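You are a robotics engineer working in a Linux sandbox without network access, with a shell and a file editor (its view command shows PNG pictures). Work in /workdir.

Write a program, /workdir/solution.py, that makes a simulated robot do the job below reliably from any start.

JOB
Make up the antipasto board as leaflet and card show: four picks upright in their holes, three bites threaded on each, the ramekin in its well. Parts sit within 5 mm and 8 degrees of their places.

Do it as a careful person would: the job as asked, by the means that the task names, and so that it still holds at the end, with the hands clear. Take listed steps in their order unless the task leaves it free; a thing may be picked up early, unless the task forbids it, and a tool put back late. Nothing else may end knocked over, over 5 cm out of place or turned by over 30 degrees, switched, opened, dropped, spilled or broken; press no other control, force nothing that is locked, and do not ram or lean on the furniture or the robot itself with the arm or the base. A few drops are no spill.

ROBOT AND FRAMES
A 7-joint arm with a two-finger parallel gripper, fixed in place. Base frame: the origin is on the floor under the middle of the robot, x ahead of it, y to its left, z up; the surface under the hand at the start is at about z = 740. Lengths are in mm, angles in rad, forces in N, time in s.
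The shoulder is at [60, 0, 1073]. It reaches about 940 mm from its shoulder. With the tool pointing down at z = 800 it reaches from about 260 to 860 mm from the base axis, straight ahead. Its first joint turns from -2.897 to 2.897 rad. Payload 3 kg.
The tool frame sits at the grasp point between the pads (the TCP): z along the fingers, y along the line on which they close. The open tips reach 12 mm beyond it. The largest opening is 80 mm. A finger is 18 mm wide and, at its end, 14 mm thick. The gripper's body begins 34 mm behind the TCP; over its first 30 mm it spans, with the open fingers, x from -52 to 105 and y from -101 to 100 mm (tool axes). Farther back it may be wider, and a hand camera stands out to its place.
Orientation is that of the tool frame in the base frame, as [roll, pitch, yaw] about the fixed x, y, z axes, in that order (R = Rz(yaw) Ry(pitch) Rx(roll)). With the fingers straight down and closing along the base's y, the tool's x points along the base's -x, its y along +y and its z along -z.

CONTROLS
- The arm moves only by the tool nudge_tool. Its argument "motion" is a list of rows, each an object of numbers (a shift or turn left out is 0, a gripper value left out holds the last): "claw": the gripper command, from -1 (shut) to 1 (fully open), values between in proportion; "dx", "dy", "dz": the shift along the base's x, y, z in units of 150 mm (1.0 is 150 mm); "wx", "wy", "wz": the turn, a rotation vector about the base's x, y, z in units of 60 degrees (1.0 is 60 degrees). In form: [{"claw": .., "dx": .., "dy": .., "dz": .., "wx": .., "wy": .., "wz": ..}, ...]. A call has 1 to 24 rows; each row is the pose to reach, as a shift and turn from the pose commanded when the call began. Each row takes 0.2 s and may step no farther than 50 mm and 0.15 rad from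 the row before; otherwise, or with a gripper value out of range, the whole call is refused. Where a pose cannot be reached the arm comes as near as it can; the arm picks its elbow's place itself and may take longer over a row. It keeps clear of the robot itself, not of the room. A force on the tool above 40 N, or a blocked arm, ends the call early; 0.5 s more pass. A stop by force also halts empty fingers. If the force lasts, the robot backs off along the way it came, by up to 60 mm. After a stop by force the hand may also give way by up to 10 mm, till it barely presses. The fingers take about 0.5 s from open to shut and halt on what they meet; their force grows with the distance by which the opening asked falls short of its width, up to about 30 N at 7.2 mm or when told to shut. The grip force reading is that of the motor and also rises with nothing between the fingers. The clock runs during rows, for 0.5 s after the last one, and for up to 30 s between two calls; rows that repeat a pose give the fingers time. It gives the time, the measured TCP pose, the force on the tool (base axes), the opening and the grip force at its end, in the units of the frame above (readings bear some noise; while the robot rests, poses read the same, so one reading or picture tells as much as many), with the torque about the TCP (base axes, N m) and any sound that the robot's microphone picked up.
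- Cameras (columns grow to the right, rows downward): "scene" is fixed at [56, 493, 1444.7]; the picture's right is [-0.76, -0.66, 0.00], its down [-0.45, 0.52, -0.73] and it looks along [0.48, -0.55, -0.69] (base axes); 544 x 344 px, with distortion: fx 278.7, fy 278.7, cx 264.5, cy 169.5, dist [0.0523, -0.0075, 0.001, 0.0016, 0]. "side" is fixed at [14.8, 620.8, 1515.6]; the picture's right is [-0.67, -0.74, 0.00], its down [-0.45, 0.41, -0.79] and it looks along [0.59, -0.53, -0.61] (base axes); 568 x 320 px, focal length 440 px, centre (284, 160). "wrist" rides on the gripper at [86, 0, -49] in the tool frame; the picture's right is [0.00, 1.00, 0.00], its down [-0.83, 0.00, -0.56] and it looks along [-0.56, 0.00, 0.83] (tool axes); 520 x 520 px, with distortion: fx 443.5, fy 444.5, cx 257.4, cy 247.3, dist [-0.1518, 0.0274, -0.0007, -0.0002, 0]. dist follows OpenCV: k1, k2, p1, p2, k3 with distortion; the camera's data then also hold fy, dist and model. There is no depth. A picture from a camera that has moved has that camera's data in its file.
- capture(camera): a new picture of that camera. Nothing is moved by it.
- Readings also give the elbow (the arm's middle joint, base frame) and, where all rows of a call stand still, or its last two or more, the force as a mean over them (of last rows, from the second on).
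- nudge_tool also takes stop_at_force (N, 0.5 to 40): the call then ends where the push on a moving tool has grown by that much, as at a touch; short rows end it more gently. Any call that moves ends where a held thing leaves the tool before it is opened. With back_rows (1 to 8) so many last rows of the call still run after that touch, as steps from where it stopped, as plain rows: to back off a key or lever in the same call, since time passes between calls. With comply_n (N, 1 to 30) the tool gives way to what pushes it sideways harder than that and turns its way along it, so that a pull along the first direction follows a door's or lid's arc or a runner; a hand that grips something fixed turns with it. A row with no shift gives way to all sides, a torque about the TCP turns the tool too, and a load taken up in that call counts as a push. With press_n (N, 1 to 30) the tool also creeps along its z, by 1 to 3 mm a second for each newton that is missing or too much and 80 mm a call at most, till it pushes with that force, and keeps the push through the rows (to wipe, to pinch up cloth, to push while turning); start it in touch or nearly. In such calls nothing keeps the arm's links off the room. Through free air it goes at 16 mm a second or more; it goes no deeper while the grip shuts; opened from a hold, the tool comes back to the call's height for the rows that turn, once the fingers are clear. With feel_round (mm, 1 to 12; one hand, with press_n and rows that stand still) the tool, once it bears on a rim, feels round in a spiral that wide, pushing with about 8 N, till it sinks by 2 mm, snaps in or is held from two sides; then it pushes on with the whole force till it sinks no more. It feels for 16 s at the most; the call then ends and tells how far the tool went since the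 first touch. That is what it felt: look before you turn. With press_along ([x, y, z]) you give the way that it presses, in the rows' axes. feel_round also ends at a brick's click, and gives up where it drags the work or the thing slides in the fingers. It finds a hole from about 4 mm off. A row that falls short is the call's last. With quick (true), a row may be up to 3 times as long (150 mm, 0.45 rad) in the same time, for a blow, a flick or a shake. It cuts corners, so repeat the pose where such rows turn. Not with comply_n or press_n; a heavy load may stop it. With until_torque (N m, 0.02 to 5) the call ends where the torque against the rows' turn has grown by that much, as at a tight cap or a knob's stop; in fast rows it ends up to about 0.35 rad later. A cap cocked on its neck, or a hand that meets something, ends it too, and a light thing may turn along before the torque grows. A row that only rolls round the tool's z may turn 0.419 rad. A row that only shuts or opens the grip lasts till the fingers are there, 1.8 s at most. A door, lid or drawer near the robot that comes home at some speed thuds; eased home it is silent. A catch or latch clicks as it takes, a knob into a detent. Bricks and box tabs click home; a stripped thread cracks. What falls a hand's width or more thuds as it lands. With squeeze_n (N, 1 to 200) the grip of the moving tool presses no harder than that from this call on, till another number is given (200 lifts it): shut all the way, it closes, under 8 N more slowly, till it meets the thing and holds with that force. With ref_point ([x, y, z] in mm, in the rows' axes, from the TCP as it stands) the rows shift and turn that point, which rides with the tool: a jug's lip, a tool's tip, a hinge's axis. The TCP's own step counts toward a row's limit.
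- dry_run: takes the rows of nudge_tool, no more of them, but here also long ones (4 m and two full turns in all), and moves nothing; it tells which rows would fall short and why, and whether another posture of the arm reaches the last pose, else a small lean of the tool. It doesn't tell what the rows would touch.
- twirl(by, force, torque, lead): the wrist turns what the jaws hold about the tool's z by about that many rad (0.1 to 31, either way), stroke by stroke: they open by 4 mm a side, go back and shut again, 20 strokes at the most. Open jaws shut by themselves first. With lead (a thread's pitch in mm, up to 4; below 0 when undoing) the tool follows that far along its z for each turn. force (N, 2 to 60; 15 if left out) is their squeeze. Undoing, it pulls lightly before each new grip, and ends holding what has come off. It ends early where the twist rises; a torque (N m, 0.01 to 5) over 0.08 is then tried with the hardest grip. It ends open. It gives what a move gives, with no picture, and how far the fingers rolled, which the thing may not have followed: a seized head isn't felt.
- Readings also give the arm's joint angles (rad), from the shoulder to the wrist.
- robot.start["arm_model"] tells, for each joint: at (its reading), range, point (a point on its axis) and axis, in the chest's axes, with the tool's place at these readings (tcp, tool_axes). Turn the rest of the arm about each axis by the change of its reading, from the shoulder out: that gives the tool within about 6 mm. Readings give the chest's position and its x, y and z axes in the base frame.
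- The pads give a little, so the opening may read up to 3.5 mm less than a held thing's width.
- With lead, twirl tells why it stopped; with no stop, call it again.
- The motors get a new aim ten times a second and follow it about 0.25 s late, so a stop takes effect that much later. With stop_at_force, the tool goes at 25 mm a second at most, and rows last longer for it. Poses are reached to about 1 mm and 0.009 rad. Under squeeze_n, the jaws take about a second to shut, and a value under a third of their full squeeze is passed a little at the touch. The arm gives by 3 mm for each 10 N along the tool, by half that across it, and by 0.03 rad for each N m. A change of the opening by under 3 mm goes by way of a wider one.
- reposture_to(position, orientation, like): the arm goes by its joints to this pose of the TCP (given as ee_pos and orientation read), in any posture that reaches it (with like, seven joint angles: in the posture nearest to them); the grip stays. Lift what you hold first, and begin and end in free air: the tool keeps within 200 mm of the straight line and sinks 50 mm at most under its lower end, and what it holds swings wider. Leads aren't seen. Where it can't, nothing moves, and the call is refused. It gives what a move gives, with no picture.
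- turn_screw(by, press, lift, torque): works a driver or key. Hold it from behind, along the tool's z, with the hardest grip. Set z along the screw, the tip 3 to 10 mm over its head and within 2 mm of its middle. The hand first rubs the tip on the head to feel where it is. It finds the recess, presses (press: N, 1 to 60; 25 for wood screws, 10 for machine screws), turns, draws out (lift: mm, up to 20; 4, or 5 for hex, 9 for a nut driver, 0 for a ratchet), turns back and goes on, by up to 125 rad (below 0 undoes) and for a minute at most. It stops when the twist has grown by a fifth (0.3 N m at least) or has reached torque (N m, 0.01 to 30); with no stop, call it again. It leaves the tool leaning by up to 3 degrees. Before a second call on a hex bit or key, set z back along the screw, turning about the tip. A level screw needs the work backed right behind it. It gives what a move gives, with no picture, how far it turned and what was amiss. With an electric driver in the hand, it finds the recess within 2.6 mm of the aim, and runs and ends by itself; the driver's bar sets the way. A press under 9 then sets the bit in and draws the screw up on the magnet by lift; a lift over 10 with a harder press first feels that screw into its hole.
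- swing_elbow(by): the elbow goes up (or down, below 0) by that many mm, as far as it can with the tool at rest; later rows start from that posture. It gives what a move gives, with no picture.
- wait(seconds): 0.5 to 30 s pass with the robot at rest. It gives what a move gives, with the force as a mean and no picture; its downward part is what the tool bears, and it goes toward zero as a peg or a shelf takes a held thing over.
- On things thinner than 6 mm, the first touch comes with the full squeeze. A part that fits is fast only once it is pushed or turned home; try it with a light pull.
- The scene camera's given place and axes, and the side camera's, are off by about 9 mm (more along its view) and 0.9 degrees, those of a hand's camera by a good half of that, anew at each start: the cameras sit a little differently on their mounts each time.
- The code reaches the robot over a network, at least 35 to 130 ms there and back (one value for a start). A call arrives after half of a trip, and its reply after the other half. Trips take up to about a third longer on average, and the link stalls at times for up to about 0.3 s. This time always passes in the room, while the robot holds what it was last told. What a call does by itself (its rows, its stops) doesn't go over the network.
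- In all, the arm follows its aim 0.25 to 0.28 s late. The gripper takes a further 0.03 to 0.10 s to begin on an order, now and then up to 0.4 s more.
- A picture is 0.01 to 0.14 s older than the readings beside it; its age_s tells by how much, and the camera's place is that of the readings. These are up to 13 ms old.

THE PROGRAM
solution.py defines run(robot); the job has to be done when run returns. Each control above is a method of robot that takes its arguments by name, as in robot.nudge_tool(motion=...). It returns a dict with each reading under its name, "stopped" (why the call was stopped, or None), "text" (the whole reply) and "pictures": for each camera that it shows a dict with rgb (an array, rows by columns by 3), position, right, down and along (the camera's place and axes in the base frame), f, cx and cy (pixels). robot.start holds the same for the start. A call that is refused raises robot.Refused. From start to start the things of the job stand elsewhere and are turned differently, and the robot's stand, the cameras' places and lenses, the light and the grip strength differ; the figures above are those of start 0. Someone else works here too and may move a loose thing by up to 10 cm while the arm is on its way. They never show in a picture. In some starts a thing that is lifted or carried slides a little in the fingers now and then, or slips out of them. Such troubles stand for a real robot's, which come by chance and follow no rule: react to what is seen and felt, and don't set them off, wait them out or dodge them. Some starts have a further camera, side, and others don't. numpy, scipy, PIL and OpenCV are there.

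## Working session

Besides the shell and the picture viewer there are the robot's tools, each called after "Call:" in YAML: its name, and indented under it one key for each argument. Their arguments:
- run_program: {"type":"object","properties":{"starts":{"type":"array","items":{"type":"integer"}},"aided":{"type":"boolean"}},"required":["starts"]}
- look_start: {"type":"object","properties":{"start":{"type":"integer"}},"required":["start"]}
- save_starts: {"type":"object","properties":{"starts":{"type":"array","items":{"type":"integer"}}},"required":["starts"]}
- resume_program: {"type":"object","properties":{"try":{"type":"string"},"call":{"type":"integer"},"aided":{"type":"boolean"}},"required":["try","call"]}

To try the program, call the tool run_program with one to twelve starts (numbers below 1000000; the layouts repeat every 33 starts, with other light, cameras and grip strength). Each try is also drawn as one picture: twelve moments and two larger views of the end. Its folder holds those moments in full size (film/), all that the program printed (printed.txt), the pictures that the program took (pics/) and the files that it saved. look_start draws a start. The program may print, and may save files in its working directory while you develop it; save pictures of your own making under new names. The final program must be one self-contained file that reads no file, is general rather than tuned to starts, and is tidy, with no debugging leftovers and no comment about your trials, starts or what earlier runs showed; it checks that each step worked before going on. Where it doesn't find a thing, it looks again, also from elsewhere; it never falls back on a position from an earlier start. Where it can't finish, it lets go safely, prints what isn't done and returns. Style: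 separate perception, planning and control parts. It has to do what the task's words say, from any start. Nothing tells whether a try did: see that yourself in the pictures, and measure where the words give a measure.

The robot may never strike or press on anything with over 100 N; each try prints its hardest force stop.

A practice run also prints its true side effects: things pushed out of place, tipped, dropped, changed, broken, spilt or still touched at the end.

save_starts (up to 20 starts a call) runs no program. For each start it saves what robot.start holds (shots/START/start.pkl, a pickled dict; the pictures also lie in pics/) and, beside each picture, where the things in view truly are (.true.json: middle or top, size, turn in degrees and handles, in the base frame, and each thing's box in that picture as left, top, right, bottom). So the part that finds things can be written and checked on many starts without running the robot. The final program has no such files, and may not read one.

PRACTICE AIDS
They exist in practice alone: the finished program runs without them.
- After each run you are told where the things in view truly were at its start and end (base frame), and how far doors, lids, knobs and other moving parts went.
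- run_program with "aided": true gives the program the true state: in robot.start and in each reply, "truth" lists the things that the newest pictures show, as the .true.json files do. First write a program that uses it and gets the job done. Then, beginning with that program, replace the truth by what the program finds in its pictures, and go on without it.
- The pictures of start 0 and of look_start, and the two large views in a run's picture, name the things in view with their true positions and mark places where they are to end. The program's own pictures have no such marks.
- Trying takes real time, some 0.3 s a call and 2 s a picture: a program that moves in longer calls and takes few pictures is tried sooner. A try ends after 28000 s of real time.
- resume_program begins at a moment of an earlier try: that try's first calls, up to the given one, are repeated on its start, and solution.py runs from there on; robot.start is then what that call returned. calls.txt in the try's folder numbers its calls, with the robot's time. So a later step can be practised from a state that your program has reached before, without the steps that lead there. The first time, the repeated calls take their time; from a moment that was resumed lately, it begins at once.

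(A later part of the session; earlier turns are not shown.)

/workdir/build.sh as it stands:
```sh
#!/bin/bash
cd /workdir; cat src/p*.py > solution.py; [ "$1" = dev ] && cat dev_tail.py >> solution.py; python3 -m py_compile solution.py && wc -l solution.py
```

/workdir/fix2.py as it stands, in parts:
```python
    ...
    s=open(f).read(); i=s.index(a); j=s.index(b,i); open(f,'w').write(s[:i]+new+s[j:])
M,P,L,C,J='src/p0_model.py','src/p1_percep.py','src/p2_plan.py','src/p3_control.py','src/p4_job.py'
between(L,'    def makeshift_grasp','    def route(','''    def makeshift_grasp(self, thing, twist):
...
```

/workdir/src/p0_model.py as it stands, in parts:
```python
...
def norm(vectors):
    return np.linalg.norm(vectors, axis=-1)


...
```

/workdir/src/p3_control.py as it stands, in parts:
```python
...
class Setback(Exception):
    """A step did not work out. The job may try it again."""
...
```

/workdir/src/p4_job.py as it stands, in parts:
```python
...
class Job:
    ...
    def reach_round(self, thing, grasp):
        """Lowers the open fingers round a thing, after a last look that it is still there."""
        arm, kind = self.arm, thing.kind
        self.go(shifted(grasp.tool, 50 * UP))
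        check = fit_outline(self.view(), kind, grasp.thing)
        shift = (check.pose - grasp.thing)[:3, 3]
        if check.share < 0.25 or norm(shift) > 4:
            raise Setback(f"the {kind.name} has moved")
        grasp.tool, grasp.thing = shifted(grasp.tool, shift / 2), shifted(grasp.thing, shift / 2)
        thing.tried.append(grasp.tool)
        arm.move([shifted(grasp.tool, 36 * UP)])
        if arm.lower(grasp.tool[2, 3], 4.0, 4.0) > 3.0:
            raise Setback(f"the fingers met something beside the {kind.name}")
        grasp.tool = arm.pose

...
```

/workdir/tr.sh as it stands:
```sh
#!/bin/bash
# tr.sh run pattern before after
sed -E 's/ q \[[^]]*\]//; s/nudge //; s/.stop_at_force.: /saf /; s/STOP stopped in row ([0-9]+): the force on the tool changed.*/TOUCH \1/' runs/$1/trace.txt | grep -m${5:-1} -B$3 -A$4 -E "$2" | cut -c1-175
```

```bash
cd /workdir && python3 - <<'E'
p='src/p4_job.py'; s=open(p).read()
old='''        if check.share < 0.25 or norm(shift) > 4:
            raise Setback(f"the {kind.name} has moved")
'''
new='''        if check.share < (0.55 if thing.failures < 2 else 0.25) or norm(shift) > 4:
            raise Setback(f"the {kind.name} does not lie as it was measured")
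'''
assert old in s
s=s.replace(old,new); open(p,'w').write(s)
E
./tr.sh 024_start82 "found no free route" 14 12 | cut -c1-220; cat src/p2_plan.py
```

```text
    measure tomato [766.9 -95.1 752.4] tilt 0 share 0.88/152
287 t633 12  rise_clear<mind_posture<pick_up [750.7, -85.5, 999.5] op 39.1 F [0.0, 0.2, -0.4]  
288 t636 8  go<mind_posture<pick_up [585.0, -64.9, 1101.1] op 39.1 F [0.7, 0.7, -0.4]  
289 t640 repos 0 {'position': [586.0032384771642, -64.96609201372289, 1100.0], 'orientation': [-3.1415926535897927, 0.0, 3.0187060675628428], 'like': [-0.1228878697123879, -0.
290 t643 14  go<reach_round<pick_up [766.6, -96.1, 802.8] op 39.1 F [-0.4, -0.7, -0.4]  
291 pic 89 reach_round<pick_up 
    fit reach_round d [-0.   0.5  0. ] [766.9 -94.6 752.4] tilt 0 share 0.82/110
292 t644 2  reach_round<pick_up [767.2, -94.5, 791.3] op 39.1 F [-0.1, -0.7, 1.0]  
293 t647 10 {saf 4.0} reach_round<pick_up [767.5, -94.3, 755.0] op 39.1 F [0.4, 0.4, -1.0]  
294 t649 2 {'squeeze_n': 15.0} pick_up [767.5, -94.2, 755.1] op 25.2 F [0.5, -0.3, 0.0]  
295 pic 90 pick_up TRUE held [0.5 0.1 3.1] tilt 0
    measure_held tomato was [0.5 0.  2.6] now [ 0.7 -0.   2.5] turn [ 0.1 -0.   0. ] share 0.68/97
296 t651 7  pick_up [767.1, -94.3, 799.5] op 25.2 F [0.1, -0.7, 0.4]  
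297 t654 13  rise_clear<_put2 [766.8, -93.8, 950.4] op 25.2 F [0.5, 0.2, -0.5]  
PRINT tomato on pick 1: found no free route
298 t656 2  free_hand [766.9, -93.8, 950.4] op 25.2 F [-0.6, 0.1, 0.0]  
299 t662 24  go<set_down<free_hand [564.2, 270.5, 950.2] op 25.2 F [-0.7, 0.4, -0.4]  
300 t667 24  go<set_down<free_hand [308.7, 386.6, 881.9] op 25.2 F [-0.3, 1.3, -0.4]  
301 t669 6  go<set_down<free_hand [309.3, 386.3, 785.9] op 25.2 F [0.4, 0.3, -0.7]  
302 t673 16 {saf 3.0} set_down<free_hand [308.6, 388.0, 754.9] op 25.2 F [0.2, 0.4, 0.9] TOUCH 16
303 t674 2  set_down<free_hand [308.6, 388.0, 754.9] op 39.2 F [0.0, -0.3, -0.6]  
304 t678 14  rise_clear<free_hand [308.4, 387.4, 920.3] op 39.2 F [0.0, -0.5, -0.8]  
305 t683 24  go<look_at<examine<pick_up [455.9, -199.8, 920.5] op 39.2 F [-0.8, 0.1, 1.4]  
306 t685 6  go<look_at<examine<pick_up [448.0, -209.9, 857.2] op 39.2 F [0.0, -0.1, -0.8]  
307 pic 91 look_at<examine<pick_up 
308 t690 17  go<look_at<examine<pick_up [452.3, -234.0, 858.1] op 39.2 F [-0.8, 0.3, 0.5]  
309 pic 92 look_at<examine<pick_up 


# ======================================================================================
# Planning: reach, clearance, and the choice of views, grasps and routes
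# ======================================================================================

SHOULDER = np.array([60.0, 0.0])
FINGERS_DOWN = np.diag([1.0, -1.0, -1.0, 1.0])
MIDDLE_TWIST = -0.785           # middle of the last joint's range
HEADINGS = np.arange(24) * np.pi / 12
UNUSABLE = 1e3                  # a cost from which on a choice is ruled out
LIFT = 45.0                     # how far a thing goes straight up when it is taken


def hand_pose(position, heading, tilt):
    """Tool pose with the camera's side toward `heading`; a positive tilt raises the camera."""
    return yawed(heading, position) @ make_pose(turn=(0, -tilt, 0)) @ FINGERS_DOWN


def polar(poses):
    """Tool poses as radius, bearing, height, wrist twist and lean (3): a space in which lines are good paths."""
    offset = poses[..., :2, 3] - SHOULDER
    bearing = np.arctan2(offset[..., 1], offset[..., 0])
    heading = np.arctan2(poses[..., 0, 1], -poses[..., 1, 1])
    twist = MIDDLE_TWIST + wrap(np.pi - heading + bearing - MIDDLE_TWIST)
    level = Rotation.from_rotvec(heading[..., None] * UP).inv()
    lean = (level * Rotation.from_matrix(poses[..., :3, :3] @ FINGERS_DOWN[:3, :3])).as_rotvec()
    return np.concatenate([np.stack([norm(offset), bearing, poses[..., 2, 3], twist], axis=-1), lean], axis=-1)


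def from_polar(coordinates):
    radius, bearing, z, twist, *lean = coordinates
    position = (*(SHOULDER + radius * np.array([np.cos(bearing), np.sin(bearing)])), z)
    return yawed(np.pi + bearing - twist, position) @ make_pose(turn=lean) @ FINGERS_DOWN


def leg(start, goal, step, turn):
    """Poses from one tool pose to another that speed up and slow down gently."""
    first, last = polar(start), polar(goal)
    change = last - first
    length = norm(change[:3] * (1, max(first[0], last[0]), 1))
    angle = max(abs(change[1] - change[3]) + norm(change[4:]), abs(change[3]))
    count = int(1.5 * max(length / step, angle / turn)) + 1
    times = np.arange(1, count + 1) / count
    return [from_polar(first + change * t * t * (3 - 2 * t)) for t in times]


def path(start, corners, step, turn):
    """Poses from a start by way of the corners, at most `step` and `turn` apart."""
    return [pose for a, b in zip([start] + corners, corners) for pose in leg(a, b, step, turn)]


class Kinematics:
    """The arm's chain, solved with the elbow up."""

    def __init__(self, start):
        model, chest = start["arm_model"], np.array(start["chest position"], float)
        self.at = np.array(model["at"], float)
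        self.points = np.array(model["point"], float) + chest
        self.axes = np.array(model["axis"], float) / norm(np.array(model["axis"], float))[:, None]
        self.tool = make_pose(model["tcp"] + chest, Rotation.from_matrix(np.transpose(model["tool_axes"])).as_rotvec())
        self.limits = np.array(model["range"], float)
        self.limits[3, 0], self.limits[5, 0] = 0.47, 0.05   # the stretched elbow and the wrist folded over

    def forward(self, joints):
        """Tool poses, and the points and directions of the joints' axes, for rows of joint angles."""
        chain = np.tile(np.eye(4), (len(joints), 1, 1))
        points, axes = [], []
        for point, axis, angles in zip(self.points, self.axes, (joints - self.at).T):
            points.append(chain[:, :3, :3] @ point + chain[:, :3, 3])
            axes.append(chain[:, :3, :3] @ axis)
            link = np.tile(np.eye(4), (len(joints), 1, 1))
            link[:, :3, :3] = Rotation.from_rotvec(angles[:, None] * axis).as_matrix()
            link[:, :3, 3] = point - link[:, :3, :3] @ point
            chain = chain @ link
        return chain @ self.tool, np.stack(points, axis=1), np.stack(axes, axis=1)

    def joints_for(self, poses):
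        """Joint angles for each pose, the points on their axes, and whether they reach it."""
        coordinates = polar(poses)
        joints = np.tile([0, 0.3, 0, 1.8, 0, 1.0, 0], (len(poses), 1))
        joints[:, 0], joints[:, 6] = coordinates[:, 1], coordinates[:, 3]
        moving = [0, 1, 3, 4, 5, 6]
        for _ in range(16):
            tools, points, axes = self.forward(joints)
            errors = np.hstack([(poses - tools)[:, :3, 3] / 400, turn_between(tools, poses)])
            slopes = np.concatenate([np.cross(axes, tools[:, None, :3, 3] - points) / 400, axes], axis=2)[:, moving]
            damped = slopes @ np.swapaxes(slopes, 1, 2) + 1e-3 * np.eye(6)
            step = np.linalg.solve(damped, slopes @ errors[..., None])[..., 0]
            joints[:, moving] += step / np.maximum(1, norm(step) / 0.6)[:, None]
            joints = np.clip(joints, *(self.limits + [-0.05, 0.05]).T)
        return joints, points, norm(errors) < 0.01

    def solve(self, poses):
        """For each pose: the joints' distance from their limits (below 0 if out of reach), and the links' spheres."""
        joints, points, reached = self.joints_for(poses)
        margin = np.minimum(joints - self.limits[:, 0], self.limits[:, 1] - joints).min(axis=1)
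        wrist, forearm = points[:, 5], points[:, 3] - points[:, 5]
        flange_end = poses[:, :3, 3] - 207 * poses[:, :3, 2]
        links = [flange_end, flange_end - 50 * poses[:, :3, 2], wrist, wrist + 0.25 * forearm, wrist + 0.5 * forearm]
        return np.where(reached, margin, -1.0), np.stack(links, axis=1)


LINK_RADII = np.array([55.0, 55.0, 70.0, 65.0, 65.0])       # of the spheres that Kinematics.solve gives


def skin(boxes, spacing=17.0):
    """Points on the faces of boxes."""
    points = []
    for low, high in boxes:
        marks = [np.linspace(a, b, int(np.ceil((b - a) / spacing)) + 1) for a, b in zip(low, high)]
        grid = np.array(list(product(*marks)))
        points.append(grid[np.any(np.isclose(grid, low) | np.isclose(grid, high), axis=1)])
    return np.concatenate(points)


def box_distance(points, box):
    """Signed distance from points to a box given by its lowest and highest corner."""
    beyond = np.maximum(box[0] - points, points - box[1])
    return np.sqrt(np.square(np.maximum(beyond, 0)).sum(axis=-1)) + np.minimum(beyond.max(axis=-1), 0)


def tent_distance(points, size):
    """Signed distance, never too large, from points to a solid tent with a few mm to spare."""
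    ridge_x, ridge_z = size[1] * np.sin(PANEL_LEAN), size[1] * np.cos(PANEL_LEAN)
    x, y, z = np.abs(points[..., 0] - ridge_x), np.abs(points[..., 1]), points[..., 2] - ridge_z
    from_faces, from_ends = np.maximum(x * np.cos(PANEL_LEAN) + z * np.sin(PANEL_LEAN), z), y - size[0] / 2
    outside = np.hypot(np.maximum(from_faces, 0), np.maximum(from_ends, 0))
    return outside + np.minimum(np.maximum(from_faces, from_ends), 0) - 3


def top_box(size):
    """Box of a given size that hangs under the origin."""
    return np.array([(-size[0] / 2, -size[1] / 2, -size[2]), (size[0] / 2, size[1] / 2, 0)])


def balls_of(kind, pose):
    return np.column_stack([transform(pose, kind.balls[:, :3]), kind.balls[:, 3]])


BODY_SKIN = skin(HAND_BODY)


class Obstacles:
    """Everything on the table but one thing: the furniture as solids, the things as spheres."""

    def __init__(self, world, but=None):
        others = [t for t in world.things if t is not but and not (but and norm(t.position - but.position) < 10)]
        self.balls = np.concatenate([np.zeros((0, 4))] + [balls_of(t.kind, t.pose) for t in others + world.placed()])
        sockets = world.sockets + [t.position for t in world.things if stands_in_socket(t.kind, t.pose)]
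        blocks = [(make_pose((*place[:2], TABLE_Z + SOCKET_SIZE[2])), SOCKET_SIZE) for place in sockets]
        blocks += [(world.board, BOARD_SIZE), (world.prep, PREP_SIZE + (6, 6, 0))]
        self.solids = [(inverse(pose), partial(box_distance, box=top_box(size)))
                       for pose, size in blocks if pose is not None]
        self.solids += [(inverse(pose), partial(tent_distance, size=size)) for pose, size in world.panels]

    def from_solids(self, points, radii=0.0):
        """Least distance from each row of points, or of spheres round them, to the table and the furniture."""
        least = (points[..., 2] - radii).min(axis=1) - TABLE_Z
        middle = points.mean(axis=1)
        extent = (norm(points - middle[:, None]) + radii).max(axis=1)
        for to_local, distance in self.solids:
            near = distance(transform(to_local, middle)) < extent + 40
            if near.any():
                least[near] = np.minimum(least[near], (distance(transform(to_local, points[near])) - radii).min(axis=1))
        return least

    def from_all(self, points, radii=0.0):
        """The same for the furniture and the things."""
        from_balls = (norm(points[:, :, None] - self.balls[:, :3]) - self.balls[:, 3]).min(axis=2, initial=np.inf)
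        return np.minimum(self.from_solids(points, radii), (from_balls - radii).min(axis=1))

    def around(self, spots):
        """Free distance round spots on the table."""
        points = np.column_stack([spots[:, :2], np.full(len(spots), TABLE_Z + 5)])
        from_balls = (norm(points[:, None] - self.balls[:, :3]) - self.balls[:, 3]).min(axis=1, initial=np.inf)
        from_solids = [distance(transform(to_local, points)) for to_local, distance in self.solids]
        return np.min(from_solids + [from_balls], axis=0)

    def boxes_from_balls(self, poses, boxes):
        """Least distance from boxes that ride on the tool to the spheres."""
        balls = self.balls[norm(self.balls[:, None, :3] - poses[:, :3, 3]).min(axis=1) < 220]
        local = transform(inverse(poses), balls[:, :3])
        return np.min([(box_distance(local, box) - balls[:, 3]).min(axis=1, initial=np.inf) for box in boxes], axis=0)

    def clearances(self, poses, opening, links):
        """For tool poses: room from fingers to furniture, fingers to things, and the rest of the arm to either."""
        fingers = finger_boxes(opening)
        body = np.min([self.from_solids(transform(poses, BODY_SKIN)), self.boxes_from_balls(poses, HAND_BODY),
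                       self.from_all(links, LINK_RADII)], axis=0)
        return self.from_solids(transform(poses, skin(fingers, 10))), self.boxes_from_balls(poses, fingers), body


def shortage(room, least, ample):
    """Cost of having less room than is ample: 1 at the least, prohibitive below it."""
    return np.square(np.maximum(ample - room, 0) / (ample - least)) + UNUSABLE * (room < least)


def jaw_opening(kind):
    """Opening with which the fingers pass a thing."""
    return kind.width + 13.0


def grip_height(kind):
    """Where on its axis a thing is taken: a pick near its tip, the ramekin by its rim."""
    return {PICK: kind.height / 2 - 26, RAMEKIN: kind.height / 2 - 3}.get(kind, 0.0)


@dataclass(eq=False)
class Grasp:
    tool: np.ndarray
    thing: np.ndarray       # the thing's pose, with its z as it is to point in the end

    @property
    def held(self):
        """The thing's pose in the tool frame once the fingers have centred it."""
        held = inverse(self.tool) @ self.thing
        held[1, 3] = 0.0
        return held


PICK_TIP = PICK.height - HOLE_DEPTH     # height of a seated pick's tip over the board


def release_pose(slot, board, depth):
    """Where a thing is let go: in its seat, or, for a bite, threaded `depth` under the pick's tip."""
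    pose = slot.pose.copy()
    if slot.kind in BITES:
        pose[2, 3] = max(pose[2, 3], PICK_TIP - depth)
    return board @ pose


def search_ring(radius):
    """Level offsets round an aim, each across from the one before."""
    return [radius * np.array([np.cos(angle), np.sin(angle), 0]) for angle in np.array([0, 3, 1, 4, 2, 5]) * np.pi / 3]


class Planner:
    """Chooses tool poses and routes that the arm reaches with room to spare."""

    def __init__(self, kinematics, camera, world):
        self.kinematics, self.camera, self.world = kinematics, camera, world

    def cost(self, poses, opening, obstacles, rises=(0.0,), room=1.0):
        """Cost of the tool standing at each pose and at the given heights over it. `room` scales the clearances."""
        margin, links = self.kinematics.solve(poses)
        if max(rises) > 0:
            margin = np.minimum(margin, self.kinematics.solve(shifted(poses, max(rises) * UP))[0])
        cost = 3 * shortage(margin, 0.15, 0.5)
        worst = np.zeros(len(poses))
        for rise in rises:
            usable = cost + worst < UNUSABLE
            if usable.any():
                raised = shifted(poses[usable], rise * UP)
                floor, beside, body = np.divide(obstacles.clearances(raised, opening, links[usable] + rise * UP), room)
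                tight = shortage(floor, 0.8, 2) + 4 * shortage(beside, 1, 8) + 4 * shortage(body, 3, 12)
                worst[usable] = np.maximum(worst[usable], tight)
        return cost + worst

    def view(self, target, distance, twist, opening, unlike=(), tilt=0.0, lowest=0.0):
        """Tool pose that has a free sight of a point, from another side than the earlier views; or None."""
        options = list(product(HEADINGS, (-0.4, -0.2, 0.0, 0.2, 0.4), (1.0, 1.3, 1.7)))
        headings, leans, stretches = np.transpose(options)
        in_tool = transform(self.camera.mount, distance * stretches[:, None] * UP)
        poses = np.array([hand_pose(target, heading, lean) @ make_pose(-point)
                          for heading, lean, point in zip(headings, leans, in_tool)])
        sights = (poses @ self.camera.mount)[:, :3, 2]
        obstacles = Obstacles(self.world)
        cost = self.cost(poses, opening, obstacles, room=5.0) + UNUSABLE * (poses[:, 2, 3] < lowest)
        cost += 0.5 * np.abs(polar(poses)[:, 3] - twist) + 8 * (leans - tilt) ** 2 + 4 * (stretches - 1)
        cost += 10 * ramp(obstacles.from_all(target - sights[:, None] * np.arange(36, 140, 8)[:, None]), 14, 2)
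        for view in unlike:
            cost += 8 * ramp(np.arccos(np.clip(sights @ view.pose[:3, 2], -1, 1)), 0.7, 0.2)
        return poses[np.argmin(cost)] if cost.min() < UNUSABLE else None

    def placing(self, slot, held):
        """The best tool pose at which a thing that is held like this can be let go, and its cost."""
        spins = HEADINGS[::6] if slot.kind.square else HEADINGS
        depths = (26.0, 17.0) if slot.kind in BITES else (0.0,)
        seats = [release_pose(slot, self.world.board, depth) @ yawed(spin) for depth, spin in product(depths, spins)]
        poses = np.array(seats) @ inverse(held)
        cost = self.cost(poses, jaw_opening(slot.kind), Obstacles(self.world), (2.0, 20.0, 45.0))
        cost += np.repeat([(depths[0] - depth) / 6 for depth in depths], len(spins))
        cost += 0.25 * np.abs(polar(poses)[:, 3])
        return poses[np.argmin(cost)], cost.min()

    def over_the_tips(self, tool, kind, held):
        """A tool pose raised so far that the held thing hangs well over the picks."""
        bottom = (tool @ held)[2, 3] - kind.height / 2
        return shifted(tool, (self.world.board[2, 3] + PICK_TIP + 26 - bottom) * UP)

    def parking(self, kind, grasp):
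        """Tool pose that sets the held thing down as it lay, on the roomiest spot of the table; or None."""
        obstacles = Obstacles(self.world)
        height = TABLE_Z + grasp.thing[2, 3] - self.world.support_z(grasp.thing[:3, 3])
        spots = np.array([(*(SHOULDER + r * np.array([np.cos(a), np.sin(a)])), height)
                          for r, a in product(np.arange(400, 620, 30), np.arange(-1.4, 1.7, 0.06))])
        inside = np.array([self.world.table_margin(spot) for spot in spots])
        cost = shortage(np.minimum(obstacles.around(spots), inside - 20), 25, 130)
        best = spots[np.argsort(cost + norm(spots - self.world.board[:3, 3]) / 2000)[:4]]
        moves = np.array([yawed(yaw, spot) @ make_pose(-grasp.thing[:3, 3]) for spot, yaw in product(best, HEADINGS)])
        balls = balls_of(kind, grasp.thing)
        room = np.array([np.min(obstacles.around(points) - balls[:, 3]) for points in transform(moves, balls[:, :3])])
        poses = moves @ grasp.tool
        cost = self.cost(poses, jaw_opening(kind), obstacles, (2.0, 40.0))
        cost += np.abs(polar(poses)[:, 3]) + 5 * shortage(room, 5, 100)
        return poses[np.argmin(cost)] if cost.min() < UNUSABLE else None

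    def grasps_round(self, thing, heights, spins, tilts, rolls, farthest, as_ball=False):
        """Grasps at heights on a thing's axis, or round the vertical if it is taken as a ball, drawn back
        (by `farthest` at most) to keep the fingers over the surface. Each comes with its tilt and a cost."""
        kind = thing.kind
        floor = self.world.support_z(thing.position) + {PICK: 1.0, RAMEKIN: 2.0 + WELL_DEPTH}.get(kind, 2.0)
        base = thing.pose if kind.square else along_axis(thing.position, thing.pose[:3, 2])
        ways = [base] + [base @ make_pose(turn=(np.pi, 0, 0))] * int(kind in BITES and is_lying(base) and not as_ball)
        tips = np.concatenate([box_corners(box) for box in finger_boxes(jaw_opening(kind))])
        options = []
        for way, height, spin, tilt, roll in product(ways, heights, spins, np.radians(tilts), np.radians(rolls)):
            frame = make_pose(thing.position) if as_ball else way
            tool = frame @ hand_pose(height * UP, spin, tilt) @ make_pose(turn=(roll, 0, 0))
            if tool[2, 2] < -0.55 and abs(tool[2, 1]) < 0.55:
                least = max(2.0, (floor - transform(tool, tips)[:, 2].min()) / -tool[2, 2])
                cost = 3 * tilt_of(tool) ** 2 + 2 * tilt ** 2 + 6 * tool[2, 1] ** 2
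                options += [(Grasp(tool @ make_pose(-back * UP), way), tilt, cost + 0.25 * back)
                            for back in (least, least + 3.5) if back < farthest and (back == least or back < 9.5)]
        return options

    def rate_grasps(self, thing, options, twist, room=1.0):
        poses, cost = np.array([grasp.tool for grasp, _, _ in options]), np.array([cost for _, _, cost in options])
        cost += 0.25 * np.abs(polar(poses)[:, 3] - twist)
        cost += sum(6 * (norm(turn_between(old, poses)) < 0.3) for old in thing.tried)
        obstacles = Obstacles(self.world, but=thing)
        return cost + self.cost(poses, jaw_opening(thing.kind), obstacles, (0.0, 12.0, 40.0), room)

    def grasp(self, thing, slot, twist):
        """The grasp that suits where a thing lies, its slot and the way between them; or None."""
        spins = HEADINGS[::6] if thing.kind.square else HEADINGS
        tilts = (-60, -50, -40, -30, -22, -15, -8, 0, 10, 20, 30, 40, 50, 60, 70, 80, 90)
        farthest = 15.0 if thing.kind is PICK and is_lying(thing.pose) else 9.5
        options = self.grasps_round(thing, [grip_height(thing.kind)], spins, tilts, [0], farthest)
        if not options:
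            return None
        cost, placings = self.rate_grasps(thing, options, twist), {}
        best, least = None, UNUSABLE
        for index in np.argsort(cost):
            grasp, tilt, _ = options[index]
            if cost[index] >= least:
                break
            if tilt not in placings:
                placings[tilt] = self.placing(slot, grasp.held)
            seat, seat_cost = placings[tilt]
            if cost[index] + seat_cost < least and self.can_carry(thing, grasp, seat):
                best, least = grasp, cost[index] + seat_cost
        return best

    def can_carry(self, thing, grasp, seat):
        load = (thing.kind, grasp.held)
        start, goal = shifted(grasp.tool, LIFT * UP), self.over_the_tips(seat, *load)
        return self.route(start, goal, thing.kind.width, load, but=thing) is not None

    def makeshift_grasp(self, thing, twist):
        """Any grasp that gets a thing out of a tight spot, to be set down elsewhere; or None."""
        kind = thing.kind
        if stands_in_socket(kind, thing.pose):
            return None
        heights = np.arange(-18, 55, 12) if kind is PICK else [grip_height(kind)]
        spins, farthest = np.arange(48) * np.pi / 24, 9.5 if kind is RAMEKIN else 16.0
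        for step in (10, 5):
            rolls = range(-20, 21, step) if kind in BITES else [0]
            options = self.grasps_round(thing, heights, spins, range(-90, 91, step), rolls, farthest)
            if kind in BITES and tilt_of(thing.pose) > 0.15:
                balls = self.grasps_round(thing, heights, spins, range(-50, 51, step), rolls, farthest, as_ball=True)
                options += [(grasp, tilt, cost + 2) for grasp, tilt, cost in balls]
            batches = [options[i:i + 1000] for i in range(0, len(options), 1000)]
            cost = [each for batch in batches for each in self.rate_grasps(thing, batch, twist, 0.7)]
            if min(cost, default=UNUSABLE) < UNUSABLE:
                return options[np.argmin(cost)][0]
        return None

    def route(self, start, goal, opening, load=None, but=None):
        """Corners of a free route between two tool poses. `load` is the held thing's kind and pose in the tool."""
        obstacles = Obstacles(self.world, but)
        best = (-np.inf, None)
        for corners in self.route_options(start, goal, keep_lean=load is not None):
            poses = np.array([start] + path(start, corners, 30.0, 0.25))
            margin, links = self.kinematics.solve(poses)
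            room = np.min(obstacles.clearances(poses, opening, links), axis=0)
            if load:
                balls = balls_of(*load)
                room = np.minimum(room, obstacles.from_all(transform(poses, balls[:, :3]), balls[:, 3]))
            from_ends = [room[i] + 0.25 * norm(poses[:, :3, 3] - poses[i, :3, 3]) for i in (0, -1)]
            spare = np.min(room - np.minimum(25.0, np.minimum(*from_ends)))
            if margin.min() >= min(0.1, margin[0]) and spare > best[0]:
                best = (spare, corners)
            if best[0] > -3:
                break
        return best[1] if best[0] > -18 else None

    @staticmethod
    def route_options(start, goal, keep_lean):
        """Routes from the most direct to the highest, the higher ones also drawn in toward the robot."""
        yield [goal]
        top = max(start[2, 3], goal[2, 3])
        for z, reach in product(sorted({top, top + 45, max(top, 1010), max(top, 1090)}), (np.inf, 620, 480)):
            corners = []
            for end in (start, goal):
                place = polar(end)
                if place[0] > reach and not keep_lean:
                    place[4:] = 0
                place[0], place[2] = min(place[0], reach), z
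                corners.append(from_polar(place))
            yield corners + [goal]
```

```bash
cd /workdir && ./build.sh dev
```

```text
1977 solution.py
```

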